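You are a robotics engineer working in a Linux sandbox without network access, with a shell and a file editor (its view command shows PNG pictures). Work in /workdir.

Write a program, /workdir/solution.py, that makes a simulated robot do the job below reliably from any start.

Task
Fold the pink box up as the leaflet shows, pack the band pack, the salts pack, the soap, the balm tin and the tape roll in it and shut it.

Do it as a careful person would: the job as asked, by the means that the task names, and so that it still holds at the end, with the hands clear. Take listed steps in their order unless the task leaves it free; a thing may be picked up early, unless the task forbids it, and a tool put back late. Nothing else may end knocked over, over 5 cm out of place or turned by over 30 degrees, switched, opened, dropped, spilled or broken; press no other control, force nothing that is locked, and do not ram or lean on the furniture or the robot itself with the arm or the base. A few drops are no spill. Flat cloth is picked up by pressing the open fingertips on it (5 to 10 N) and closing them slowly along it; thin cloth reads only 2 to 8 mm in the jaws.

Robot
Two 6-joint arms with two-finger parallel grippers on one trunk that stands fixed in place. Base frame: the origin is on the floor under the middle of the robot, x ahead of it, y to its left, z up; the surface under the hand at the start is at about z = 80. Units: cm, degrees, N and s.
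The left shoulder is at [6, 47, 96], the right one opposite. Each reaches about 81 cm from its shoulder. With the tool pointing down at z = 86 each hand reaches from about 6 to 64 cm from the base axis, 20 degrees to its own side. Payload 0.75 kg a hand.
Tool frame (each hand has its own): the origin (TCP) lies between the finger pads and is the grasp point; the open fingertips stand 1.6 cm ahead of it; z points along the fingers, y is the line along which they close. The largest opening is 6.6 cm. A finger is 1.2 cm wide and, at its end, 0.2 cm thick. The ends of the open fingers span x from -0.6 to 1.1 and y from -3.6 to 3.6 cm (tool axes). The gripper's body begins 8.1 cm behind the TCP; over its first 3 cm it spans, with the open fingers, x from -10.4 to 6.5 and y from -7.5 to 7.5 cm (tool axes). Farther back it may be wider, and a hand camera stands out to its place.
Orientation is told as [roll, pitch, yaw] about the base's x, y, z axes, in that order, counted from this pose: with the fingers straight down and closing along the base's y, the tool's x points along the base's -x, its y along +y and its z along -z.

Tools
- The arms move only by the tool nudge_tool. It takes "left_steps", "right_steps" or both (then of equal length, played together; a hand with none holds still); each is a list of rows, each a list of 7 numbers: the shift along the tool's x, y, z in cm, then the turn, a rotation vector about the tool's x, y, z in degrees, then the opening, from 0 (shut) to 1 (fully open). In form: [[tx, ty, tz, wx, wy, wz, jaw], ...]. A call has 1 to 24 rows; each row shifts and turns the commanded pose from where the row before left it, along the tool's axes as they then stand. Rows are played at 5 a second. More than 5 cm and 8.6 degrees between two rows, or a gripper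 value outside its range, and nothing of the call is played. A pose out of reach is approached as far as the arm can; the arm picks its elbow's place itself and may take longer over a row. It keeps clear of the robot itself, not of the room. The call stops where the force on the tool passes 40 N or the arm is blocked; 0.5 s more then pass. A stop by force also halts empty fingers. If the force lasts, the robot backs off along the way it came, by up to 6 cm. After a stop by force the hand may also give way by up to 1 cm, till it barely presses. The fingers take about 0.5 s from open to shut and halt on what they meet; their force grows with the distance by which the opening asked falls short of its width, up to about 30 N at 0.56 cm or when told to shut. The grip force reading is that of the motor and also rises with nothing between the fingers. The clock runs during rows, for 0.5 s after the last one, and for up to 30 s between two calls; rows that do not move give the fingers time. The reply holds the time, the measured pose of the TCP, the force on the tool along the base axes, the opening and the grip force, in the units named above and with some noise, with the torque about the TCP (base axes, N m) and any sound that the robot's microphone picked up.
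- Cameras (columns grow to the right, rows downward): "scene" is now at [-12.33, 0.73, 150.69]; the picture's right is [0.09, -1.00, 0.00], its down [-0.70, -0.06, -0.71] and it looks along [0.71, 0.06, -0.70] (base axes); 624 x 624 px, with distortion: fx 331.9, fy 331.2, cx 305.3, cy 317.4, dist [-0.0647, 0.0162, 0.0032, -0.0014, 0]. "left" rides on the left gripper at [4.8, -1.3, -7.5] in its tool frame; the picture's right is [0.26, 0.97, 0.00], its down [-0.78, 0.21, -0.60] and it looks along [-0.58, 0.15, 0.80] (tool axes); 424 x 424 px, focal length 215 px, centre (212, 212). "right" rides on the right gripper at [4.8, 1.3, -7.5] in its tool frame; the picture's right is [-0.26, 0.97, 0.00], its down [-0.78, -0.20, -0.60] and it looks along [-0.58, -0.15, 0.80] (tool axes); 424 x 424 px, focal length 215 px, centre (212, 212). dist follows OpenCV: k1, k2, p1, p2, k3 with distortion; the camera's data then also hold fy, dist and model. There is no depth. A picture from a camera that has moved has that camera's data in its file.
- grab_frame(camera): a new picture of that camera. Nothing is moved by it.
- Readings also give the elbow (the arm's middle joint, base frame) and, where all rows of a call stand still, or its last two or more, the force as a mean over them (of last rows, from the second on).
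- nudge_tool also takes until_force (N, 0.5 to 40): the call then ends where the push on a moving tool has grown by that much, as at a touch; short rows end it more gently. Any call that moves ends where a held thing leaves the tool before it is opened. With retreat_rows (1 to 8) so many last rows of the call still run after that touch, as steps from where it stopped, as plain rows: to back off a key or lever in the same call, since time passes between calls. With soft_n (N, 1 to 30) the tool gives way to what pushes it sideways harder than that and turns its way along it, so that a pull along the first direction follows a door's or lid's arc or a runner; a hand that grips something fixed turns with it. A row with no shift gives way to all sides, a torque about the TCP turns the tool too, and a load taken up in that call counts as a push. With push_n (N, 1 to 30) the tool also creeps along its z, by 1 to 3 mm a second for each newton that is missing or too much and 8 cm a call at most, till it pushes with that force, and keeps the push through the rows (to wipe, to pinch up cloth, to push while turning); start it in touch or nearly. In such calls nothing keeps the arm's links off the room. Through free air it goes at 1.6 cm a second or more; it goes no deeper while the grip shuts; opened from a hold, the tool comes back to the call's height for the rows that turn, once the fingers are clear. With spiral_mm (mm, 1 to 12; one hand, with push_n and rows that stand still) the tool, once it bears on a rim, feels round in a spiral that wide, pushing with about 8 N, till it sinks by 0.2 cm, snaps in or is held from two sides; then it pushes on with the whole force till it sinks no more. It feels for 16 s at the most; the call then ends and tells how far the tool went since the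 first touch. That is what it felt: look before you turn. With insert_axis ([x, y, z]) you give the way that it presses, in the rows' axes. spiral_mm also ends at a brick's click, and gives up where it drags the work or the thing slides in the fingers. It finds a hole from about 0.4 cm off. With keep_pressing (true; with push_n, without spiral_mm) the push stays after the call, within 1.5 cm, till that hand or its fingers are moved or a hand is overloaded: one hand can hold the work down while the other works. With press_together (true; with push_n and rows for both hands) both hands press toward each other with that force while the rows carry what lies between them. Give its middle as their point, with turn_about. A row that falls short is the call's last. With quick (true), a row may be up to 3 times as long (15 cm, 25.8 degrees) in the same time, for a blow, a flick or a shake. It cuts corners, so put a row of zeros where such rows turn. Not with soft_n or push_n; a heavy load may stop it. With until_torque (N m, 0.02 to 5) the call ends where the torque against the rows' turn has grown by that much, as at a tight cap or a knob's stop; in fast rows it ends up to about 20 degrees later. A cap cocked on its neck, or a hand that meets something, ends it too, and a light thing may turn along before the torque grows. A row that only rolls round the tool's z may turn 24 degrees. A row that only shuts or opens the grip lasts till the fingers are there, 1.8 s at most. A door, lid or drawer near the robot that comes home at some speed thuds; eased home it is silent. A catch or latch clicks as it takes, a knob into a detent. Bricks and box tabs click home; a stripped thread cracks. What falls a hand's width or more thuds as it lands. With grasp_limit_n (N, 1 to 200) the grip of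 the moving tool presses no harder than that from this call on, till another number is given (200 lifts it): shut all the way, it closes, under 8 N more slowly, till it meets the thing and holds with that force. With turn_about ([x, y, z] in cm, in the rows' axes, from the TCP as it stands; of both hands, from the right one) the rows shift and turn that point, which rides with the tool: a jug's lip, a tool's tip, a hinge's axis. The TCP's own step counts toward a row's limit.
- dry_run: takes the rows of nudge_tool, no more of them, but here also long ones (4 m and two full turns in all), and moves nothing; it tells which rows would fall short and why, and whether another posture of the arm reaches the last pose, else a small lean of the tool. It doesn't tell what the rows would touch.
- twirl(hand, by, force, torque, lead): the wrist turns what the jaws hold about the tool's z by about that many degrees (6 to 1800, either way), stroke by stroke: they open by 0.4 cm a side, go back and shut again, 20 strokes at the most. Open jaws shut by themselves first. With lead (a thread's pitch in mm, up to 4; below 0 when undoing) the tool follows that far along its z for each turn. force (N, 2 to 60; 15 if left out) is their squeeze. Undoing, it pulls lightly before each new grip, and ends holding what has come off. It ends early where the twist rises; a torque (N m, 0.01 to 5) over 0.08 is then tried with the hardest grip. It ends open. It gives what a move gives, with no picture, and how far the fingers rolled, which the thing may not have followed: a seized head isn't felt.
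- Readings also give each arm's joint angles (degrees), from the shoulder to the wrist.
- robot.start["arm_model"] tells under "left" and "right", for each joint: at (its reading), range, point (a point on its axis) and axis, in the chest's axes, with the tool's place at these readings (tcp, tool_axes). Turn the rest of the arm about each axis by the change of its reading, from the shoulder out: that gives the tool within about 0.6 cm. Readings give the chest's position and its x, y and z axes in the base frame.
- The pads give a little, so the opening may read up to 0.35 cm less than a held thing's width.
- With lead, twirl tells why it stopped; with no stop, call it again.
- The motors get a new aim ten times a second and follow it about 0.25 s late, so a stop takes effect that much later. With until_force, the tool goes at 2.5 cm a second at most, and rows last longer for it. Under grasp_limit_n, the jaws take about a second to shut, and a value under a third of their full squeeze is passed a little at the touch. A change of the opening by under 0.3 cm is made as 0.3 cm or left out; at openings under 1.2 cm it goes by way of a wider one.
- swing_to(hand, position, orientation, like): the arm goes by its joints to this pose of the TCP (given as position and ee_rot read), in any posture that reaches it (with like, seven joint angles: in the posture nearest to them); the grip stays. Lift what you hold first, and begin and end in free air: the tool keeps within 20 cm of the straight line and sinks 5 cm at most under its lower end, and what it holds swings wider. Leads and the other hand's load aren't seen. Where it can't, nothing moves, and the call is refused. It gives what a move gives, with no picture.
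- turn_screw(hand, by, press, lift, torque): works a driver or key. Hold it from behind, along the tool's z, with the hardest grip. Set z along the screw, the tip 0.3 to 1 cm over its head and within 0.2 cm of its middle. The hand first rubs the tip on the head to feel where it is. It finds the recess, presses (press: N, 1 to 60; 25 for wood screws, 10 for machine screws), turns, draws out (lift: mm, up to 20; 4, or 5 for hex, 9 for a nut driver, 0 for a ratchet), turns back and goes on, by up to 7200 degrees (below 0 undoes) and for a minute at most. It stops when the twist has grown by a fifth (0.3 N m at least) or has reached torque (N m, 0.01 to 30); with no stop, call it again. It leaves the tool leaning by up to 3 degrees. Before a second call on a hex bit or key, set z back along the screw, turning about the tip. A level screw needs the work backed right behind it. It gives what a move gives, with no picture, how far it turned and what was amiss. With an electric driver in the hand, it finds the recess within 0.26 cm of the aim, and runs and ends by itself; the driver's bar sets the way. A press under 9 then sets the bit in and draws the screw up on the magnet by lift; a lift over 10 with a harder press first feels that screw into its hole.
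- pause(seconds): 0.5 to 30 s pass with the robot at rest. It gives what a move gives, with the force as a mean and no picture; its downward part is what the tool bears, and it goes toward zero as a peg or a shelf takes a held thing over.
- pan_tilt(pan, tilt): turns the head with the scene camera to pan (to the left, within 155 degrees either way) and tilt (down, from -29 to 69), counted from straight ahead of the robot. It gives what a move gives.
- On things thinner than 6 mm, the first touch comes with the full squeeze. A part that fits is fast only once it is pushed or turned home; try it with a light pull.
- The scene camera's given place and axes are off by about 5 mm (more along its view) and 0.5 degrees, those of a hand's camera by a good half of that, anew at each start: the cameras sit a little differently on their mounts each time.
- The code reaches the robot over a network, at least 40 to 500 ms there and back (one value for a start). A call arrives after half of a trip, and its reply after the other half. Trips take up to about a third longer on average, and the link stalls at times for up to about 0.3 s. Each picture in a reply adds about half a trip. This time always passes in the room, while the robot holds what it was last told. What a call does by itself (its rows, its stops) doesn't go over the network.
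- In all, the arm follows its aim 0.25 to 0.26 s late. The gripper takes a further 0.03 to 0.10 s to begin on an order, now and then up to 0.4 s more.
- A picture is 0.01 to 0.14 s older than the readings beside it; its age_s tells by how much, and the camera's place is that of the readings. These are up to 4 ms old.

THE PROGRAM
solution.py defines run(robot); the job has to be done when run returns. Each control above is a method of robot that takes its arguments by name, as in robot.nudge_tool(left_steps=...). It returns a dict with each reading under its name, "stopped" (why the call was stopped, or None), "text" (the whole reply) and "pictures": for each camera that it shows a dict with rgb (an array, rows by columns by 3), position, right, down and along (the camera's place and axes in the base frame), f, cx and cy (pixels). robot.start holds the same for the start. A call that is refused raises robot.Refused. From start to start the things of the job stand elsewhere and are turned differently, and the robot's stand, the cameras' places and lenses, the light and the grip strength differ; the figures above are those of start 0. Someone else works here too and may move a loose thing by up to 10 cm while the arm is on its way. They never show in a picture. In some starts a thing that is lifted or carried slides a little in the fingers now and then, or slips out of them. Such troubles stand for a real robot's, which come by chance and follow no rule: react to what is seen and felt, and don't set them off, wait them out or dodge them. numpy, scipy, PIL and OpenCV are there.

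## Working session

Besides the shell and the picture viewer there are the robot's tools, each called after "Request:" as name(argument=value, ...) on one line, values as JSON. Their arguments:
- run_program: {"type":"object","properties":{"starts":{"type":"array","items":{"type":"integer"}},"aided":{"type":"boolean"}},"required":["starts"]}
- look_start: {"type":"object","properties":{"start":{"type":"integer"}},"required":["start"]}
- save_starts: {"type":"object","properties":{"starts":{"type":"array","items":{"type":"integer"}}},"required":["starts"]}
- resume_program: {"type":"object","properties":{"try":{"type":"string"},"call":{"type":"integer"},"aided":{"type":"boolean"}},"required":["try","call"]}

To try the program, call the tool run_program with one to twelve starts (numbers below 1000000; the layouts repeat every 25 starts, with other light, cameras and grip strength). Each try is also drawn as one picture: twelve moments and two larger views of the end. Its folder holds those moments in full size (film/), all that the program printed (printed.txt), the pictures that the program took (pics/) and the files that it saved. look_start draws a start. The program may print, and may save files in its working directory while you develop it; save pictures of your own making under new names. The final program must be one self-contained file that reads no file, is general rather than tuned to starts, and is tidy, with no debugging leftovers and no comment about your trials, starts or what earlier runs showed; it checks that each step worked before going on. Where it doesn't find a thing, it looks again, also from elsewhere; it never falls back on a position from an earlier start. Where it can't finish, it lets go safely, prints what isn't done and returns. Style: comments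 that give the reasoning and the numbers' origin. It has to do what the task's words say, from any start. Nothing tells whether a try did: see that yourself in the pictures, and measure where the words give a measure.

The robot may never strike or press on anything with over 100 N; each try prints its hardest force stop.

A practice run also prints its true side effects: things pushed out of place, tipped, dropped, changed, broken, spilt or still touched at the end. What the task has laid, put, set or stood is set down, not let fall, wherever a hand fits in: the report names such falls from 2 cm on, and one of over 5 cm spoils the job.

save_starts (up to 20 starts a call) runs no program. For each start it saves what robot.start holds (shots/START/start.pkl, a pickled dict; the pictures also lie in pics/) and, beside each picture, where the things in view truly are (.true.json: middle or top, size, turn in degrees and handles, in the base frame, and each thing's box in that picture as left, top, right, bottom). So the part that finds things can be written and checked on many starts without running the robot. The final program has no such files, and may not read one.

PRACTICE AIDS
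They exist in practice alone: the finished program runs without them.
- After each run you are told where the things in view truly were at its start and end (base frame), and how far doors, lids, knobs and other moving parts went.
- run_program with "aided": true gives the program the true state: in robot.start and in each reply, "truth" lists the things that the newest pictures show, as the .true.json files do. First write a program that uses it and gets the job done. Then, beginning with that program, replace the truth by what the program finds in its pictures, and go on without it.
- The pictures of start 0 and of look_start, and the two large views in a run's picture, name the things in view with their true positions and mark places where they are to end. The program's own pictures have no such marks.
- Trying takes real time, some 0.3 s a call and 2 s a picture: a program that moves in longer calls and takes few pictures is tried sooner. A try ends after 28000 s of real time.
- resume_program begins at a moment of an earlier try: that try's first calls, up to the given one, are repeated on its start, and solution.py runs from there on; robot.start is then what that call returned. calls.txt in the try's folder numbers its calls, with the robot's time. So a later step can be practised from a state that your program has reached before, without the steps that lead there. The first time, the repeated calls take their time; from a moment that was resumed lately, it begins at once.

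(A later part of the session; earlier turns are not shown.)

```bash
cd /workdir && ls && wc -l src/*.py && cat src/50_job.py
```

```text
__pycache__
dev.py
e.py
ed.py
f.py
final.py
fl.py
flat.sh
geo.py
idn.py
last.sh
lastn.sh
lay.py
lk.py
lr.py
mk.sh
mont.py
pics
plot.py
rect.py
rect2.py
runs
sec.sh
seq.py
shots
solution.py
src
src_ctx10
src_ctx11
src_ctx12
src_ctx13
src_ctx7
src_ctx9
start0
t1.py
t2.py
t_d2.py
t_delta.py
t_force.py
t_g2.py
t_look.py
t_m.py
t_reach.py
t_rep.py
t_sim.py
v
zerr.py
    59 src/00_head.py
   328 src/10_arm.py
   111 src/20_model.py
   354 src/30_vision.py
   132 src/35_goods.py
   138 src/40_moves.py
    32 src/45_look.py
   472 src/50_job.py
   190 src/55_pack.py
   127 src/57_lid.py
    71 src/58_main.py
    16 src/60_run.py
    22 src/dbg.py
    82 src/dev_job.py
    20 src/e1.py
    19 src/e2.py
    23 src/e3.py
    58 src/exp_base.py
    46 src/kin.py
    33 src/lib0.py
    24 src/x1.py
    36 src/x10.py
    10 src/x11.py
    28 src/x12.py
    28 src/x13.py
    28 src/x13_lid_ok.py
    33 src/x14.py
    37 src/x15.py
     4 src/x16.py
    37 src/x17.py
    45 src/x2.py
    11 src/x20.py
    15 src/x21.py
    33 src/x22.py
    34 src/x3.py
    12 src/x4.py
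     6 src/x5.py
    25 src/x6.py
    19 src/x7.py
    36 src/x8.py
    11 src/x9.py
  2845 total
# ---------------------------------------------------------------- the job

PRESS = 12.0        # N on the fingertip that holds the card down
CLEAR = TABLE + 9   # fingertips this high pass over every wall but the upright lid
GENTLE = 8.0        # N on the goods: their cartons are light
CARRY = 6.5         # cm that a carried thing is lifted: the walls are 5 cm high
# On a flat panel the outer fingertip has to hover below the card's face, whose height makes 2.6
# degrees across the jaws. The hand's tilt is known to a degree only, so several dips are tried;
# with the deeper ones, where that tip may stick on the bench, it is set some cm nearer the edge.
DIPS = ((-2.7, 0.0), (-3.3, 0.2), (-2.9, 0.15), (-3.6, 0.2), (-2.2, 0.0))
PARKED = Pose([30, -35, 105], DOWN, OPEN)
# The creases as the rolled front wall holds them.
LOCKED = {"side-": 90, "side+": 90, "front ear-": 90, "front ear+": 90, "front": 90, "top": 85, "inner": 95}


class Job:
    def __init__(self, robot):
        self.robot = robot
        self.left, self.right = Arm(robot, "left"), Arm(robot, "right")
        self.left.other, self.right.other = self.right, self.left
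        self.box, self.head, self.handover, self.locked = None, None, None, False
        self.goods = make_goods()

    # ------------------------------------------------------------ looking

    def view(self, arm=None):
        name = arm.name if arm else "scene"
        view = View(self.robot.grab_frame(camera=name)["pictures"][name], arm)
        # How far the camera may be off, in degrees and cm; a first sight of the box narrows it.
        off = (1.5 if arm.sights else 4.0, 0.3) if arm else (0.05, 0.05) if self.head else (0.4, 0.5)
        view.spread = np.repeat([math.radians(off[0]), off[1]], 3)
        if self.head and not arm:
            view.given = view.p, view.R = self.head
            view.pivot = view.p
        return view

    def look(self, arm, hinges=None):
        """Measure the box, and with it where the hand truly is. hinges is as for survey."""
        hinges = hinges or {}
        if arm.adrift:
            arm.find_command()
        for attempt in range(4):
            # One picture hardly tells a shift of the hand from a turn, so the shift must not build up.
            arm.offset = arm.stand + 0.6 * (arm.offset - arm.stand)
            scene, close = self.view(), self.view(arm)
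            box = survey(scene, close, self.box, hinges)
            lenient = 0.06 * attempt
            good = scene.found > (0.68 - lenient) * scene.shown and close.found > max(14, (0.52 - lenient) * close.shown)
            self.looked(arm, scene, close, box, hinges, good)
            if good:
                self.box, self.head = box, (scene.p, scene.R)
                arm.sight(close.pivot, rot(close.correction()[0]) @ arm.pose().R)
            arm.goal = arm.pose().but(gap=arm.goal.gap)
            if good:
                return
            arm.move(arm.goal.but(3 * Z), rest=3)       # more of the box shows from higher up
        raise Trouble("the box does not look as it should")

    def find_box(self):
        for arm in (self.left, self.right):
            arm.mount = find_mount(View(self.robot.start["pictures"][arm.name], arm))
        self.right.travel(PARKED, 100)
        self.box = find_blank(self.view(), Box(45, 25, 0), range(-180, 180, 3))
        self.look(self.left)

    # ------------------------------------------------------------ folding

    def across(self, name, side=1, lean=0.0, beyond=0.0):
        """The section through the middle of a crease, or of a line so far beyond it."""
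        panel = PANELS[name]
        R, t = self.box.frames()[panel.parent]
        middle = panel.pivot + beyond * panel.out
        if name.startswith("wing"):
            middle[1] = 22.2        # the wing's edge is straight only from 18.3 to 26.1
        return Section(R @ middle + t, R @ panel.out, side, lean)

    def grasp_for(self, name, tilts):
        """Side and lean with which the arm gets through the tilts at its ease."""
        def merit(grasp):
            section = self.across(name, *grasp)
            ease = self.left.ease([section.pinning(1.5, t, 6.0, 0) for t in tilts])
            return min(ease, 8) - abs(grasp[1]) / 5 + ease / 100
        return max(((side, lean) for side in (1, -1) for lean in (0, 14, -14, 24, -24)), key=merit)

    def at_stake(self, name):
        """The creases that work on this one may bend, with the angles that they may be at."""
        angle, sides = self.box.angle, ("side-", "side+")
        hinges = {name: (-45, 112) if "ear" in name else (max(0.0, angle[name] - 35), 112)}
        if name in sides and angle[name] > 25 > angle["front ear" + name[-1]]:
            # A side that is bent right over presses its ears backward.
            hinges.update({ear + name[-1]: (-45, 0) for ear in ("front ear", "back ear")})
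        elif "ear" in name and not self.locked:
            hinges = {"side" + name[-1]: (50, 100), **hinges}
        elif name == "front":
            # The wall pushes on the ears, and they on the sides.
            hinges = {**dict.fromkeys(sides, (55, 100)), **hinges}
        return hinges

    def check_still_at(self, station):
        if np.linalg.norm(self.box.p - station.p) > 3.5 or abs(self.box.yaw - station.yaw) > 12:
            raise Trouble("the box has crept away")

    def stroke(self, section, length, start, end, inset, hold, knack):
        """One pinch of a panel between its edge and the card inside its crease.

        knack holds what the strokes before it have taught: how many have slipped off the
        flat panel, how much harder than usual to press, and how hard to pinch (N).
        """
        arm = self.left
        # Pictures don't tell a few degrees from none; taking the panel for flat does no harm.
        flat = start < 13
        start, (tilt, inward) = (0.0, DIPS[knack["slips"] % len(DIPS)]) if flat else (start, (1.0, 0.0))
        # Joint friction adds to the push as the arm stretches, and takes from it as it draws in.
        drawing = section.out @ unit((section.origin - arm.chain.shoulder) * vec(1, 1, 0))
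        steady = 13 + 2 * drawing + min(0.0, knack["harder"]) / 2
        firm = 19.5 + 4 * drawing + knack["harder"] if flat else steady + 2
        inset = min(inset, OPEN - 0.55 - length * cos(start) - CARD / 2 * sin(start), 1.5 if flat else OPEN)
        steps = stroke_path(length, inset, start, end, tilt, 44 if flat else 53)
        section.origin -= section.out * inward
        # The outer finger comes down well outside the panel, and then moves in.
        wide = min(1.2, max(0.0, inset - 0.6)) if start > 35 else 2.0
        arm.move(section.pose(wide - inset, 6.5, tilt, OPEN), section.pose(wide - inset, 1.6, tilt, OPEN),
                 section.pose(-inset, 1.1, tilt, OPEN))
        arm.settle(0.12 if start < 20 else 0.25, 2, free=start < 20)
        done = arm.move(*ramp(arm.goal, section.pinning(inset, tilt, OPEN, PRESS), 3))
        # The touch tells the card's height better than the camera: 3 mm make some 15 N.
        higher = np.clip(arm.pose().tip[2] - arm.goal.tip[2], -0.4, 0.4) * Z
        section.origin += higher
        arm.goal = arm.goal.but(higher)
        spare = slid = 0.0
        if done and not steps[0][3]:
            # The jaws close till the outer finger has the edge, and tell where it lies.
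            before, pinned, squeeze = arm.pose(), arm.goal.but(press=steady + 4), OPEN - steps[0][2] + 1.4
            done = arm.move(pinned, pinned.but(squeeze=squeeze), rest=4, grasp_limit_n=12)
            for _ in range(2):
                if done and flat and arm.width > steps[0][2] + 0.25:
                    tilt += 0.7     # the outer fingertip has stuck on the bench, short of the edge
                    done = arm.move(section.pinning(inset, tilt, OPEN, pinned.press, squeeze), rest=3)
            now = arm.pose()
            slid = (now.tip - before.tip) @ section.out + (before.gap - now.gap) / 2
            spare = now.gap - steps[0][2]
            self.trace("pinch tilt %.1f slid %.2f spare %.2f dz %.2f" % (tilt, slid, spare, section.origin[2] - TABLE))
            section.origin += section.out * ((now.tip - section.origin) @ section.out - now.gap / 2 + inset)
            if done:
                arm.goal = section.pinning(inset, tilt, now.gap, pinned.press, 1.0)
            if flat and spare < -1.2:
                # The outer fingertip went over the card.
                knack["slips"] += 1
                steps = []
            elif start > 20 and spare < -1.0:
                # The edge slides on the finger already, and the panel has risen.
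                start = math.degrees(math.acos(cos(start) + (spare + 0.3) / length))
                steps, spare = stroke_path(length, inset, start, end, tilt, 53, True), 0.0
        if done and steps:
            # While the edge is locked on the finger the jaws keep their force; once it slides,
            # they have to close in step with the arm.
            path = [section.pinning(inset, t, gap + (0 if sliding else spare), np.interp(t, (22, 40), (firm, steady)),
                                    0.1 if sliding else 0.7 if angle - t > 28 else 1.2)
                    for angle, t, gap, sliding in steps]
            # A fresh crease is at its stiffest just before it yields, at about 15 degrees.
            rows = [pose for a, b, step in zip(path, path[1:], steps) for pose in ramp(a, b, 1 + (step[0] < 25))]
            if flat and knack["pinch"] < 11:
                done, rows = arm.move(*rows[:3], speed=6.5, grasp_limit_n=11), rows[3:]
            pinch = min(knack["pinch"], 11 if flat else 8) if start < 25 else 11
            done = done and arm.move(*rows, speed=6.5, grasp_limit_n=pinch)
            if done and hold:
                arm.wait(hold)
            self.trace("stroke %.0f>%.0f press %.0f/%.0f" % (start, steps[-1][0], firm, steady))
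            # The panel is eased back to rest while the blank is still held, or it would jump.
            lost = done and arm.width < path[-1].gap - 1.0
            reached = np.argmin([np.linalg.norm(pose.tip - arm.goal.tip) for pose in path])
            back = [section.pinning(inset, t, min(OPEN, gap + 0.4), 4) for angle, t, gap, _ in steps[reached::-1]
                    if angle > spring_back(steps[reached][0]) - 7 and not lost]
            slack = arm.goal.but(press=4)
            arm.move(slack, *(ramp(slack, back[1], 3) + back[2:] if len(back) > 1 else []), speed=7)
            if lost and flat:
                knack.update(slips=knack["slips"] + 1, harder=min(3, knack["harder"] + 1), pinch=knack["pinch"] + 0.5)
        knack["harder"] -= 3 * (not done and knack["harder"] > -8)
        # Jaws that open while tilted would drive the lower finger into the bench: lift first.
        lifted = arm.goal.but(0.8 * Z, gap=arm.width, press=0.0, squeeze=0.0)
        arm.move(*ramp(arm.goal.but(gap=arm.width, squeeze=0.0), lifted, 2),
                 lifted.but(1.5 * Z, gap=min(OPEN, arm.width + 1.5)), section.pose(-inset, 7.5, 0, OPEN))

    def fold(self, name, least, end, hold=3.0):
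        """Fold a panel till it stays at least so far up, bending it to end for that.

        The card keeps about 0.55 of a fold, and 0.6 of one that is held for some seconds.
        """
        arm = self.left
        crease, hinges, beyond = name, [name], 0.0
        length = PANELS[name].length
        inset = length + 0.2
        if name == "inner":         # the two creases of the wall's top act as one between them
            crease, hinges, beyond, length, inset = "top", ["top", "inner"], 0.33, 5.1, 4.0
        elif name == "front":       # the bent top of the wall serves as its edge
            length, inset = 5.1, 2.0
        elif name.startswith("wing"):       # farther in, the outer fingertip may slip over the edge
            inset = length - 0.35
        grasp, station = self.grasp_for(crease, range(-3, 58, 10)), self.box
        # Close to the flap, too few edges show to aim by.
        lookout = (-8, 15) if name == "flap" else (-2, 7.5)
        knack, near_misses = dict(slips=0, harder=1.0, pinch=11.0), 0
        if name == "inner":
            # The crease that yields first takes the whole bend. It has to be the one next to
            # the front wall, and a hard pinch would buckle the other.
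            knack["pinch"] = 6.5
        for attempt in range(16):
            if name == "flap" or attempt == 0:
                arm.travel(self.across(crease, *grasp, beyond).pose(*lookout, 0, OPEN), CLEAR)
            self.look(arm, self.at_stake(crease))
            angle = max(0.0, sum(self.box.angle[h] for h in hinges))
            # More strokes add next to nothing once two have gone the whole way.
            if angle >= least or angle >= least - 4 and near_misses >= 1:
                return
            near_misses += angle >= least - 6
            self.check_still_at(station)
            self.stroke(self.across(crease, *grasp, beyond), length, angle, end, inset,
                        hold if angle > 22 else 0, knack)
        raise Trouble("the %s panel would not fold" % name)

    def fold_ear(self, name, least):
        """One fingertip pins the floor in the corner and the other swings the ear round it."""
        arm = self.left
        sx, sy = (1 if name[-1] == "+" else -1), (1 if name.startswith("back") else -1)

        def path():
            along, inward = self.box.R @ vec(0, -sy, 0), self.box.R @ vec(-sx, 0, 0)
            # The pinning finger also backs the side wall: were that to lean in, the ear
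            # would dig into the floor. The finger widens by 2.3 cm toward the camera,
            # which faces the robot, so at the far wall it stands closer and leans.
            side = 1 if np.cross(-along, Z) @ (self.box.R @ X) < 0 else -1
            a, b, lean = (3.4, 1.2, 7.0 * sy) if sx > 0 else (3.4, 1.7, 0.0)
            swing = ((55, 6.5), (32, 6.5), (10, 6.5), (-10, 6.1), (-28, 5.3), (-44, 4.2),
                     (-56, 3.0), (-62, 1.7), (-64, 0.4))
            if self.box.angle[name] > 62:
                # To go farther, the ear has to pass the pin, and ends at the finger's back.
                a, b, lean = 3.6, 5.8, 0.0
                swing = ((16, 6.5), (24, 5.1), (38, 3.9), (56, 3.1), (74, 2.8), (84, 2.7))
            pin = self.box.at(sx * HALF_X, sy * EAR_Y) + a * along + b * inward
            return [Section(pin, -cos(t) * along - sin(t) * inward, side, lean).pinning(0, 3, gap, 14)
                    for t, gap in swing]

        station = self.box
        for _ in range(5):
            arm.travel(path()[0].but(7 * Z, press=0), TABLE + 7)
            self.look(arm, self.at_stake(name))
            self.check_still_at(station)
            if self.box.angle[name] >= least:
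                return
            poses = path()
            arm.move(poses[0].but(6 * Z, press=0), poses[0].but(0.8 * Z, press=0))
            done = arm.move(*ramp(arm.goal, poses[0], 2), *poses[1:], speed=6, rest=10, grasp_limit_n=9)
            self.trace("ear")
            if done:
                arm.move(*[p.but(press=4) for p in poses[-2:-5:-1]])
            arm.move(arm.goal.but(0.6 * Z, press=0), arm.goal.but(7 * Z, press=0))
            arm.grip(OPEN)
        raise Trouble("the %s would not fold" % name)

    def raise_front(self):
        """Raise the front wall and lay its inner wall over the ears.

        The wall springs back, so the right hand holds it up, with the inner wall half
        over, till the left hand has come from pinning the floor and squeezes it home.
        """
        left, right = self.left, self.right

        def vee(wall, gap, up, off, press=0.0):
            """The lower fingertip is on the wall's outer face, so far up it."""
            lower = vec(0, CARD / 2) + up * heading(wall) + (CARD / 2 + off) * heading(wall - 90)
            return self.at_front(-8.5, side).pose(*(lower - gap * heading(tilt)), tilt, gap, press)

        side = -1
        for tilt in (-42, -46, -50, -54):       # a flatter hand reaches farther
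            if right.ease([vee(45, OPEN, 3.8, 0), vee(90, 2, 3.8, 0)]) > 4:
                break
        self.pin_floor(-5.5, 3.5)       # in line with the push, or the box would swing round the pin
        # Behind its bent top, the wall looks some degrees flatter than it is.
        wall = min(self.box.angle["front"] + 4, 60)
        if not right.sights:
            # The first sight is taken from where the whole box shows.
            facing = self.box.R @ turn(Z, 70) @ turn(Y, -15) @ DOWN
            right.travel(right.in_reach(Pose(self.box.at(-7, -16, 11), facing, OPEN), 2), TABLE + 11)
            self.look(right)
        right.travel(vee(wall, OPEN, 9.5, 2.6), TABLE + 8)
        self.look(right)
        right.move(vee(wall, 3.7, 6.5, 0.7))
        right.settle(0.2, 3)
        done = right.move(vee(wall, 3.7, 4.3, 0.5), speed=4)
        for _ in range(3):
            # The upper fingertip keeps the inner wall well above the ears: on them, it would
            # drag them along. The push bends the hand down by about half a centimetre.
            push = [vee(a, 3.7, 4.3, -0.4 * (a > 85)) for a in np.linspace(wall, 90, 6)]
            done = done and right.move(*push, speed=4, rest=2)
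            # The inner wall lies about level, however far the front wall has come.
            wall = self.likeliest_front([dict(front=a, top=level - a, inner=0) for a in range(51, 97, 3)
                                         for level in (160, 170, 180)])["front"]
            self.trace("wall up %d" % wall, right)
            if wall > 83 or not done:
                break
        if not done or wall < 76 or right.width > right.goal.gap + 0.7:
            raise Trouble("the front wall would not come up")
        for up, press in ((3.7, 0), (3.0, 3), (2.3, 3)):
            right.move(vee(90, 2.8, up, -0.3, press), speed=2, rest=2)
        self.trace("half over", right)
        self.roll_inner()

    def pin_floor(self, x, y):
        arm = self.left
        arm.travel(Pose(self.box.at(x, y, 8), self.box.R @ DOWN, 3.0), CLEAR)
        for press in (PRESS + 3, PRESS, PRESS - 3):
            self.look(arm, self.at_stake("front"))
            pin = Pose(self.box.at(x, y, CARD), self.box.R @ DOWN, 3.0, press)
            arm.move(pin.but(0.8 * Z, press=0))
            arm.settle(0.15, 2)
            if arm.move(*ramp(arm.goal, pin, 3)):
                return
            arm.move(pin.but(8 * Z, press=0))
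        raise Trouble("the floor could not be pinned")

    def likeliest_front(self, guesses):
        """Which of some angles the front wall's creases are at, seen with the head alone."""
        scene, wall = self.view(), moved_by(["front"])
        self.box = fit([scene], self.box, slide=2, spin=4, reach=(10, 6, 3, 2, 2), only=~wall)
        return max(guesses, key=lambda angles: likeness([scene], self.box.copy(**angles), wall))

    def roll_inner(self):
        """Swing the inner wall down between the jaws, with the outer finger at the wall's top."""
        left, right = self.left, self.right

        def cage(touch, tilt, slack=0.0, press=0.0, squeeze=0.0):
            gap = (vec(CARD / 2, WALL + CARD / 2) - touch) @ heading(tilt) + slack
            return self.at_front(8.5).pose(*touch, tilt, gap, press, squeeze)

        def on_face(inner, reach):
            return front_profile(90, inner, reach)[2]

        pin, left.clicks, right.clicks = left.goal, 0, 0
        left.move(*ramp(pin, pin.but(0.8 * Z, press=0), 2), pin.but(8.5 * Z, press=0))
        wide = cage(on_face(200, 3.3), 4, 1.2)
        left.move(wide.but(3.5 * Z))
        left.settle(0.15)
        straddles = left.move(wide, speed=6, grasp_limit_n=200)
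        self.trace("straddled")
        # From 247 degrees on the tabs scrape over the floor and have to lift the wall's top.
        # That takes a push at the very edge, slanting upward, and some seconds.
        if straddles:
            left.move(cage(on_face(214, 3.4), 6, 0.5), cage(on_face(230, 3.5), 9), cage(on_face(243, 3.6), 12),
                      cage(vec(-2.8, 0.4), 14, press=3), speed=2, rest=2)
        self.trace("240")
        if left.pose().tip[2] > TABLE + 2.3:
            raise Trouble("the inner wall would not come down")
        right.move(right.goal.but(self.box.R @ -Y * 0.5, press=0, gap=4.0))
        right.move(right.goal.but(-8 * right.goal.R[:, 2]))
        for tilt in (14, 22, -10):
            pose = cage(vec(-0.8, 0.5), tilt, squeeze=0.7)
            left.move(pose.but(gap=max(pose.gap, 0.9)), rest=4)
            for _ in range(4):
                self.trace("squeezed %d" % tilt)
                if left.width > left.goal.gap + 0.1:
                    left.wait(2.5)
            if left.width < left.goal.gap + 0.1:
                break
        left.move(cage(vec(-0.8, 0.9), 0, squeeze=0.9), speed=3, rest=8)
        self.trace("upright")
        left.move(left.goal.but(gap=3.5, squeeze=0), rest=2)
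        left.move(left.goal.but(7 * Z))
        left.grip(OPEN)
        right.travel(PARKED, 100)
        # Without a click the wall may stand on its tabs, or have sprung back.
        sprung = [dict(front=a, top=85, inner=15) for a in range(10, 75, 4)]
        angles = LOCKED if left.clicks + right.clicks else self.likeliest_front([LOCKED] + sprung)
        self.box.angle.update(angles)
        if angles is not LOCKED:
            raise Trouble("the front wall has sprung back")

    def roll_front(self):
        if self.box.angle["inner"] < 60:
            if self.box.angle["front"] < 30:
                self.fold("front", 38, 88)
            self.raise_front()
            self.roll_inner()
        self.click_tabs()
        self.box.angle.update(LOCKED)
        self.locked = True

    def at_front(self, x, side=1):
        return Section(self.box.at(x, FRONT_Y), self.box.R @ -Y, side)

    def click_tabs(self):
        """Press the double wall's top down, which drives the tabs through their slots."""
        arm = self.left
        for attempt in range(3):
            if attempt:
                # The tabs stand on the floor beside the slots: squeeze the wall's foot again.
                foot = self.at_front(6 if attempt == 2 else -6).pose(-0.8, 1.0, 0, 1.0)
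                wide = foot.but(self.box.R @ Y * 0.8, gap=5.5)
                arm.travel(wide, TABLE + 8)
                arm.move(foot.but(squeeze=1.0), foot.but(-0.4 * Z, squeeze=1.0), speed=2, rest=8, grasp_limit_n=200)
                self.trace("tab")
                arm.move(foot.but(gap=4.0), rest=2)
                arm.move(arm.goal.but(7 * Z), arm.goal.but(7 * Z, gap=OPEN))

            def on_top(z, press=0.0):
                return Pose(self.box.at(0, FRONT_Y + 0.4, WALL + CARD + z), self.box.R @ turn(Z, 90) @ DOWN, OPEN, press)

            arm.travel(on_top(4), TABLE + 8)
            self.look(arm, {"front": (30, 95)})
            if self.box.angle["front"] < 80:
                self.box.angle.update(top=85, inner=15)
                break
            arm.move(on_top(0.7))
            arm.settle(0.15, 2)
            arm.move(*ramp(arm.goal, on_top(0, PRESS), 4), rest=10)
            self.trace("top pressed")
            arm.move(*ramp(arm.goal, on_top(0.7), 2), on_top(4))
            if self.left.clicks + self.right.clicks:
                return
        raise Trouble("the front wall did not lock")

    def drag(self, x, y, yaw):
        """Slide the blank, with both fingertips pressed on its floor."""
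        arm = self.left
        arm.travel(Pose(self.box.at(0, 0, 7), self.box.R @ DOWN, OPEN), TABLE + 7)
        self.look(arm)
        start = Pose(self.box.at(0, 0, CARD), self.box.R @ DOWN, OPEN, 8)
        arm.move(start.but(0.8 * Z, press=0))
        arm.move(*ramp(arm.goal, start, 2), start.but(tip=vec(x, y, TABLE + CARD), R=turn(Z, yaw) @ DOWN), speed=5)
        self.trace("dragged")
        arm.move(arm.goal.but(7 * Z, press=0))
        self.box = self.box.moved(x, y, yaw)
        self.look(arm)

    def place(self, x, y, yaw):
        """Move the box by its near side wall."""
        arm = self.left
        goal = Box(x, y, yaw)

        def holding(box, side):
            return Section(box.at(-HALF_X, 0), box.R @ -X, side).pose(0, 2.8, 0, 0)

        side = max((1, -1), key=lambda s: arm.ease([holding(b, s) for b in (self.box, goal)]))
        arm.travel(holding(self.box, side).but(5 * Z, gap=OPEN), CLEAR)
        self.look(arm, {} if self.locked else {"side-": (50, 105)})
        start, end = holding(self.box, side), holding(goal, side)
        lean = self.box.R @ -X * 3.8 * cos(self.box.angle["side-"])
        arm.move(start.but(lean + 3.5 * Z, gap=5), start.but(lean, gap=5))
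        arm.move(start, speed=4, rest=4, grasp_limit_n=14)
        # Lifted a little, the box rubs on the bench with its own weight only.
        arm.move(start.but(0.6 * Z), end.but(0.6 * Z), end, speed=6)
        arm.settle(0.3, 1, free=False)
        lean = goal.R @ -X * 3.8 * cos(self.box.angle["side-"])
        arm.move(end.but(lean, gap=5), speed=4)
        arm.move(end.but(lean + 5 * Z, gap=5), end.but(5 * Z, gap=OPEN))
        self.box.p, self.box.R = goal.p, goal.R
        self.look(arm, {} if self.locked else {"side-": (50, 105)})

    def straighten(self, name):
        """Push a side wall upright, with the floor pinned: its crease's friction keeps it there."""
        if self.box.angle[name] > 86:
            return
        arm = self.left
        side = self.grasp_for(name, [3])[0]
        arm.travel(self.across(name, side).pose(-2.8, 8, 0, OPEN), CLEAR)
        self.look(arm, self.at_stake(name))
        section = self.across(name, side)
        arm.move(section.pose(-2.8, 1.1, 4, OPEN))
        arm.move(*ramp(arm.goal, section.pinning(2.8, 4, OPEN, 9), 2), section.pinning(2.8, 4, 2.6, 9), speed=3,
                 rest=5, grasp_limit_n=6)
        self.trace("straight")
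        arm.move(section.pinning(2.8, 4, 5.0, 4), section.pose(-2.8, 1.1, 4, OPEN), section.pose(-2.8, 8, 0, OPEN))
        self.look(arm, self.at_stake(name))
```

```bash
cd /workdir && cat src/00_head.py src/10_arm.py
```

```text
import math
import re

import cv2
import numpy as np
from scipy.spatial.transform import Rotation

TABLE = 80.0            # height of the bench top, cm
OPEN = 6.6              # largest opening of the jaws, cm
TIP = np.array([0.3, 0.0, 1.6])         # midway between the fingertips, in tool axes
DOWN = np.diag([-1.0, 1.0, -1.0])       # tool axes at orientation [0, 0, 0]
X, Y, Z = np.eye(3)


class Trouble(Exception):
    """A step did not work and cannot be put right."""


# ---------------------------------------------------------------- geometry

def rot(v):
    """Rotation matrix of a rotation vector in radians."""
    a = math.sqrt(v[0] * v[0] + v[1] * v[1] + v[2] * v[2])
    if a < 1e-12:
        return np.eye(3)
    x, y, z = v[0] / a, v[1] / a, v[2] / a
    c, s = math.cos(a), math.sin(a)
    k = 1 - c
    return np.array([[c + x * x * k, x * y * k - z * s, x * z * k + y * s],
                     [x * y * k + z * s, c + y * y * k, y * z * k - x * s],
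                     [x * z * k - y * s, y * z * k + x * s, c + z * z * k]])


def turn(axis, degrees):
    return rot(unit(axis) * math.radians(degrees))


def rotvec(R):
    return Rotation.from_matrix(R).as_rotvec()


def unit(v):
    v = np.asarray(v, float)
    return v / np.linalg.norm(v)


def orthonormal(R):
    u, _, vt = np.linalg.svd(R)
    return u @ vt


def wrap(degrees, period=360.0):
    return (degrees + period / 2) % period - period / 2


def vec(*values):
    return np.array(values, float)


# ---------------------------------------------------------------- the arms

HAND = 21.7                     # cm from the wrist to the fingertips
MOVING = [0, 1, 3, 4, 5, 6]     # the third of the seven listed joints is rigid
STIFFNESS = 100 * vec(140, 280, 240, 30, 50, 20)     # N cm a radian, from pressing on the bench


class Chain:
    """Kinematics of one arm, from robot.start["arm_model"]."""

    def __init__(self, model, chest):
        self.at = np.radians(np.array(model["at"])[MOVING])
        self.range = np.radians(np.array(model["range"])[MOVING])
        self.point = np.array(model["point"])[MOVING] + chest
        self.axis = np.array([unit(model["axis"][j]) for j in MOVING])
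        self.tcp = np.array(model["tcp"]) + chest
        self.R = orthonormal(np.array(model["tool_axes"]).T)
        self.shoulder, elbow, wrist = self.point[[1, 2, 4]]
        self.length = np.linalg.norm(elbow - self.shoulder) + np.linalg.norm(wrist - elbow)
        self.wrist = (wrist - self.tcp) @ self.R        # in tool axes

    def forward(self, q):
        """TCP, tool axes, joint axes and joint places at the joint angles q."""
        R, t = np.eye(3), np.zeros(3)
        axes, points = [], []
        for a, p, d in zip(self.axis, self.point, q - self.at):
            axes.append(R @ a)
            points.append(R @ p + t)
            step = rot(a * d)
            R, t = R @ step, R @ (p - step @ p) + t
        return R @ self.tcp + t, R @ self.R, np.array(axes), np.array(points)

    def inverse(self, p, R, q):
        """Joint angles near q for a pose, and by how much they miss it (cm)."""
        q = q.copy()
        for _ in range(40):
            p1, R1, axes, points = self.forward(q)
            # A turn counts with the 20 cm from the wrist to the TCP.
            miss = np.r_[p - p1, 20 * rotvec(R @ R1.T)]
            if np.abs(miss).max() < 2e-3:
                break
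            J = np.vstack([np.cross(axes, p1 - points).T, 20 * axes.T])
            d = np.linalg.solve(J.T @ J + 0.3 * np.eye(6), J.T @ miss)
            q = np.clip(q + d * min(1, 0.4 / (np.abs(d).max() + 1e-12)), *self.range.T)
        return q, float(np.linalg.norm(miss))


class Pose:
    """The place of the point midway between the fingertips, the tool's axes, the opening (cm).

    press (N) is the push down on the bench; squeeze (cm) is how far the opening that is
    asked for falls short of the true one.
    """

    def __init__(self, tip, R, gap, press=0.0, squeeze=0.0):
        self.tip, self.R, self.gap = np.array(tip, float), R, gap
        self.press, self.squeeze = press, squeeze

    def but(self, shift=0.0, **changes):
        other = Pose(**dict(vars(self), **changes))
        other.tip += shift
        return other

    def toward(self, other, f):
        blend = {k: (1 - f) * v + f * getattr(other, k) for k, v in vars(self).items()}
        return Pose(**dict(blend, R=rot(f * rotvec(other.R @ self.R.T)) @ self.R))


class Arm:
    """One arm, driven in true coordinates.

    Two things stand between a command and the fingertips. Each joint trails its
    command by a dead band, which is learnt from the readings and added ahead of time.
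    And each joint's reading is off by a steady angle, which the hand camera measures.
    """

    def __init__(self, robot, name):
        self.robot, self.name, self.other = robot, name, None
        start = robot.start
        # The arm as the robot reckons it, and as it truly is.
        self.chain, self.body = (Chain(start["arm_model"][name], np.array(start["chest position"])) for _ in "12")
        self.clicks = 0
        self.take(start)
        self.command = self.chain.forward(self.q)[:2]
        self.q_command = self.q.copy()
        self.learnt = np.zeros((2, 6))
        self.adrift = True              # the robot's own command is not known exactly
        self.sights, self.stand = [], np.zeros(3)
        self.twist, self.offset = np.eye(3), np.zeros(3)    # the last sight, beyond what the joints explain
        self.mount = np.zeros(3)        # the camera's true place less its given one, tool axes
        self.goal = self.pose()

    def take(self, reply):
        self.reply = reply
        self.clicks += " ".join(re.findall(r"heard: (.*)", reply["text"])).count("click")
        self.read_p = np.array(reply[self.name + "_position"], float)
        self.read_R = Rotation.from_euler(
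            "xyz", reply[self.name + "_ee_rot"], degrees=True).as_matrix() @ DOWN
        self.width = reply[self.name + "_grip_width"]
        rough = np.radians(np.array(reply[self.name + "_joint angles"])[MOVING])
        self.q = self.chain.inverse(self.read_p, self.read_R, rough)[0]

    def pose(self, q=None):
        """Where the hand truly is, or would be at the readings q."""
        p, R = self.body.forward(self.q if q is None else q)[:2]
        return Pose(p + self.offset + self.twist @ R @ TIP, self.twist @ R, self.width)

    def sight(self, p, R):
        """Take in where the TCP has been seen, and fit the joints' errors to all sights so far.

        A sight is good to about 0.3 cm and 0.4 degrees. Sights err alike, so that many
        count as ten. The last three unknowns are a shift of the whole arm.
        """
        p1, R1, axes, points = self.body.forward(self.q)
        J = np.block([[np.cross(axes, p1 - points).T, np.eye(3)], [axes.T, np.zeros((3, 3))]])
        miss = np.r_[p - p1, rotvec(R @ R1.T)] + J[:, :6] @ (self.chain.at - self.body.at)
        self.sights.append(np.c_[J, miss] / np.repeat([0.3, math.radians(0.4)], 3)[:, None])
        rows = np.vstack(self.sights) * min(1, 10 / len(self.sights)) ** 0.5
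        usual = np.r_[np.radians([0.8, 0.3, 0.4, 2.5, 1.3, 3.0]), 0.5, 0.5, 0.5]
        errors = np.linalg.solve(rows[:, :9].T @ rows[:, :9] + np.diag(usual ** -2), rows[:, :9].T @ rows[:, 9])
        self.body.at, self.stand = self.chain.at - errors[:6], errors[6:]
        p1, R1 = self.body.forward(self.q)[:2]
        self.twist, self.offset = R @ R1.T, p - p1

    def solve(self, pose, q):
        return self.body.inverse(pose.tip - pose.R @ TIP - self.offset, self.twist.T @ pose.R, q)

    def load(self, pose, q):
        """Lead of the command over each joint that makes the pose's push."""
        tcp, R, axes, points = self.chain.forward(q)
        return -pose.press * np.cross(axes, tcp + R @ TIP - points)[:, 2] / STIFFNESS

    def band(self, q):
        """Lead of the command over each joint as it moves down (row 0) or up (row 1).

        Measured in slow steps. The shoulder's friction grows with the arm's reach.
        """
        wrist = self.chain.forward(q)[3][4]
        reach = np.linalg.norm((wrist - self.chain.shoulder)[:2])
        lift = max(0.5, 1.15 + 0.06 * (reach - 38))
        return self.learnt + np.radians([[-0.2, -lift, -0.55, -0.25, -0.3, -0.3],
                                         [0.25, 1.15, 0.45, 0.35, 0.35, 0.3]])

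    def plan(self, poses, speed):
        """Rows that lead through the poses; a row takes 0.2 s and speed is in cm/s."""
        path, last = [], self.goal
        for pose in poses:
            # A turn moves the wrist, 20 cm behind the tips, about 0.35 cm a degree.
            angle = math.degrees(np.linalg.norm(rotvec(pose.R @ last.R.T)))
            way = np.linalg.norm(pose.tip - last.tip)
            n = max(1, math.ceil(max(way, 0.2 * angle) / (0.2 * speed) - 0.01),
                    math.ceil(angle / 6.5), math.ceil(way / 3))
            path += [last.toward(pose, (i + 1) / n) for i in range(n)]
            last = pose
        rows, states = [], []
        # An arm that presses is bent out of the pose, and must not try to get back to it.
        q = self.solve(self.goal, self.q)[0] if self.goal.press else self.q
        p0, R0 = self.command
        lead = self.q_command - q - self.load(self.goal, q)
        rising, turned = self.goal.press > 0 > lead[1], q[1]
        for pose in path:
            q1, miss = self.solve(self.in_reach(pose, 0.15), q)
            if miss > 0.5:
                raise Trouble("a pose is out of the %s arm's reach" % self.name)
            band = self.band(q1)
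            moves = np.abs(q1 - q) > math.radians(0.05)
            lead = np.where(moves, np.where(q1 > q, band[1], band[0]), np.clip(lead, *band))
            if not -math.radians(0.25) < q1[1] - turned < math.radians(0.05):
                rising, turned = q1[1] < turned, q1[1]
            if pose.press > 0:
                # A shoulder at rest would swallow the push, and a rising one, given its
                # whole lead, would lift the fingertip off: both err toward pressing harder.
                lead[1] = band[0, 1] * max(0.25, 1 - pose.press / 13) if rising else band[1, 1]
            q_command = q1 + lead + self.load(pose, q1)
            q = np.where(moves, q1, q)
            p1, R1 = self.chain.forward(q_command)[:2]
            spin = rotvec(R0.T @ R1)
            n = max(math.ceil(np.linalg.norm(p1 - p0) / 4.9),
                    math.ceil(math.degrees(np.linalg.norm(spin)) / 8.5), 1)
            for i in range(n):
                Ri = R0 @ rot(spin * i / n)
                rows.append([float(v) for v in (*(Ri.T @ (p1 - p0) / n), *np.degrees(spin / n),
                                                min(1.0, max(0.0, (pose.gap - pose.squeeze) / OPEN)))])
                states.append((q_command, pose))
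            p0, R0 = p1, R1
        return rows, states

    def posture(self, pose):
        """Joint angles for a pose, with the elbow up and the wrist bent down."""
        q = np.radians([30.0, 25, 95, 0, 55, 30])
        wrist = pose.tip - HAND * pose.R[:, 2]
        pointing = rotvec(Rotation.align_vectors(pose.R[:, 2], -Z)[0].as_matrix())
        for f in (0.0, 0.35, 0.7, 1.0):
            R = rot(f * pointing) @ DOWN
            q = self.solve(Pose(wrist + HAND * R[:, 2], R, 0), q)[0]
        _, R, axes, _ = self.body.forward(q)
        q[5] = math.radians(wrap(math.degrees(q[5] + rotvec(self.twist.T @ pose.R @ R.T) @ axes[5])))
        return self.solve(pose, q)

    def ease(self, poses, elbow=22):
        """Degrees left to the nearest awkward posture along a path; below 0 it is no good.

        Awkward are a joint's stop, an elbow near straight (it then reads 11) and a wrist
        near straight, where the forearm and the hand would have to spin against each other.
        """
        q, miss = self.posture(poses[0])
        least = math.inf
        for pose in poses:
            q, miss = self.solve(pose, q)
            if miss > 0.1:
                return -90 - miss
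            a, (low, high) = np.degrees(q), np.degrees(self.chain.range.T)
            least = min(least, (a - low).min() - 6, (high - a).min() - 6, a[2] - elbow, abs(a[4]) - 14)
        return least

    def in_reach(self, pose, margin):
        """The pose, drawn toward the shoulder by up to 4 cm if the arm is too short for it."""
        wrist = (pose.tip - pose.R @ TIP - self.offset + self.twist.T @ pose.R @ self.chain.wrist
                 - self.chain.shoulder)
        out = np.linalg.norm(wrist[:2])
        short = out - math.sqrt((self.chain.length - margin) ** 2 - wrist[2] ** 2)
        return pose.but(-np.clip(short, 0, 4) / out * wrist * vec(1, 1, 0))

    def travel(self, pose, over, speed=22.0, carrying=False):
        """Go to a pose through free air, with the fingertips at the height over or higher."""
        start = self.goal.but(press=0.0, squeeze=0.0)
        up, down = (self.in_reach(p.but(Z * (over - p.tip[2])), 0.6) if over > p.tip[2] + 0.2 else p
                    for p in (start, pose))
        path = [] if up is start else [up]
        # Friction acts alike both ways: a lead that does not must be an error of the command.
        self.adrift |= np.abs(self.learnt.mean(0)).max() > math.radians(0.65)
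        self.learnt = 0.8 * self.learnt         # part of what was learnt holds in one posture only
        if self.adrift and self.move(up, speed=speed, carrying=carrying):
            self.find_command()
            path = []
        q0, (q1, miss) = self.solve(up, self.q)[0], self.posture(down)
        if miss > 0.1:
            raise Trouble("a pose is out of the %s arm's reach" % self.name)
        # The joints are blended, so that the hand rolls the way its stops allow.
        n = 1 + int(np.abs(q1 - q0).max() / math.radians(20))
        for f in np.arange(1, n) / n:
            path.append(self.in_reach(up.toward(down, f).but(R=self.pose(q0 + f * (q1 - q0)).R), 0.6))
        path += [down] if down is pose else [down, pose]
        if not self.move(*path, speed=speed, carrying=carrying):
            raise Trouble("the %s arm was stopped on its way" % self.name)

    def find_command(self):
        """After a stop, the robot's command lies somewhere within the dead bands.

        Each joint is turned to and fro, which lifts the hand by about 2 cm. What it
        trails by both ways, beyond its band, is the error of the command as reckoned here.
        """
        goal, errors = self.goal, []
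        there = vec(1.2, -3.5, 2.2, 1.6, 1.8, 1.6)
        lifted = self.pose(self.solve(goal, self.q)[0] + np.radians(there))
        self.adrift, self.learnt = False, self.learnt - self.learnt.mean(0)
        for pose, way in ((goal.but(tip=lifted.tip, R=lifted.R), there), (goal, -there)):
            if not self.move(pose, speed=8):
                return
            band = self.band(self.q)
            errors.append(self.q_command - self.q - np.where(way > 0, band[1], band[0]))
        self.q_command = self.q_command - np.mean(errors, axis=0)
        self.command = self.chain.forward(self.q_command)[:2]

    def move(self, *poses, speed=12.0, rest=0, carrying=False, **options):
        """Go through the poses; rest adds so many rows that stand still.

        Returns whether it got through. The robot also stops when a grip goes slack,
        which matters only while it is carrying something.
        """
        rows, states = self.plan(poses, speed)
        rows += [[0.0] * 6 + rows[-1][6:]] * rest
        states += states[-1:] * rest
        for i in range(0, len(rows), 24):
            self.take(self.robot.nudge_tool(**{self.name + "_steps": rows[i:i + 24]}, **options))
            self.q_command, self.goal = states[min(i + 24, len(rows)) - 1]
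            self.command = self.chain.forward(self.q_command)[:2]
            stopped = self.reply["stopped"]
            if stopped or "out of reach" in self.reply["text"]:
                self.halt(self.reply)
                if stopped:
                    # A stop halts both arms, so the other one has to take up its push again.
                    holding = self.other.goal
                    self.other.halt(self.reply)
                    if holding.press:
                        self.other.move(*ramp(self.other.goal, holding, 2))
                slack = re.search(r"row (\d+).*left the tool", stopped or "")
                if carrying or not slack:
                    return False
                left_over = [pose for _, pose in states[i + int(slack.group(1)) - 1:]]
                return self.move(*left_over, speed=speed, **options)
        return True

    def halt(self, reply):
        """The robot has dropped its command and holds where it is."""
        self.take(reply)
        self.q_command, self.adrift = self.q.copy(), True
        self.command = self.chain.forward(self.q)[:2]
        self.goal = self.pose().but(gap=self.goal.gap)

    def settle(self, within=0.08, tries=4, free=True):
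        """Close in on the goal, and learn the dead bands on the way.

        A hand that may not be free would take a touch for friction, so it learns nothing for good.
        """
        known = self.learnt.copy()
        for _ in range(tries):
            now = self.pose()
            angle = np.linalg.norm(rotvec(self.goal.R @ now.R.T))
            if np.linalg.norm(now.tip - self.goal.tip) + 3 * angle < within + 0.02:
                break
            before = self.q
            wanted = self.solve(self.goal, before)[0] - before
            self.move(self.goal)
            band, lead = self.band(self.q), self.q_command - self.q
            for j in np.flatnonzero(np.abs(wanted) > math.radians(0.05)):
                side = int(wanted[j] > 0)
                self.learnt[side, j] += 0.7 * np.clip(lead[j] - band[side, j], -0.01, 0.01)
        if not free:
            self.learnt = known

    def wait(self, seconds):
        self.take(self.robot.pause(seconds=seconds))

    def grip(self, gap, **options):
        return self.move(self.goal.but(gap=gap), **options)
```

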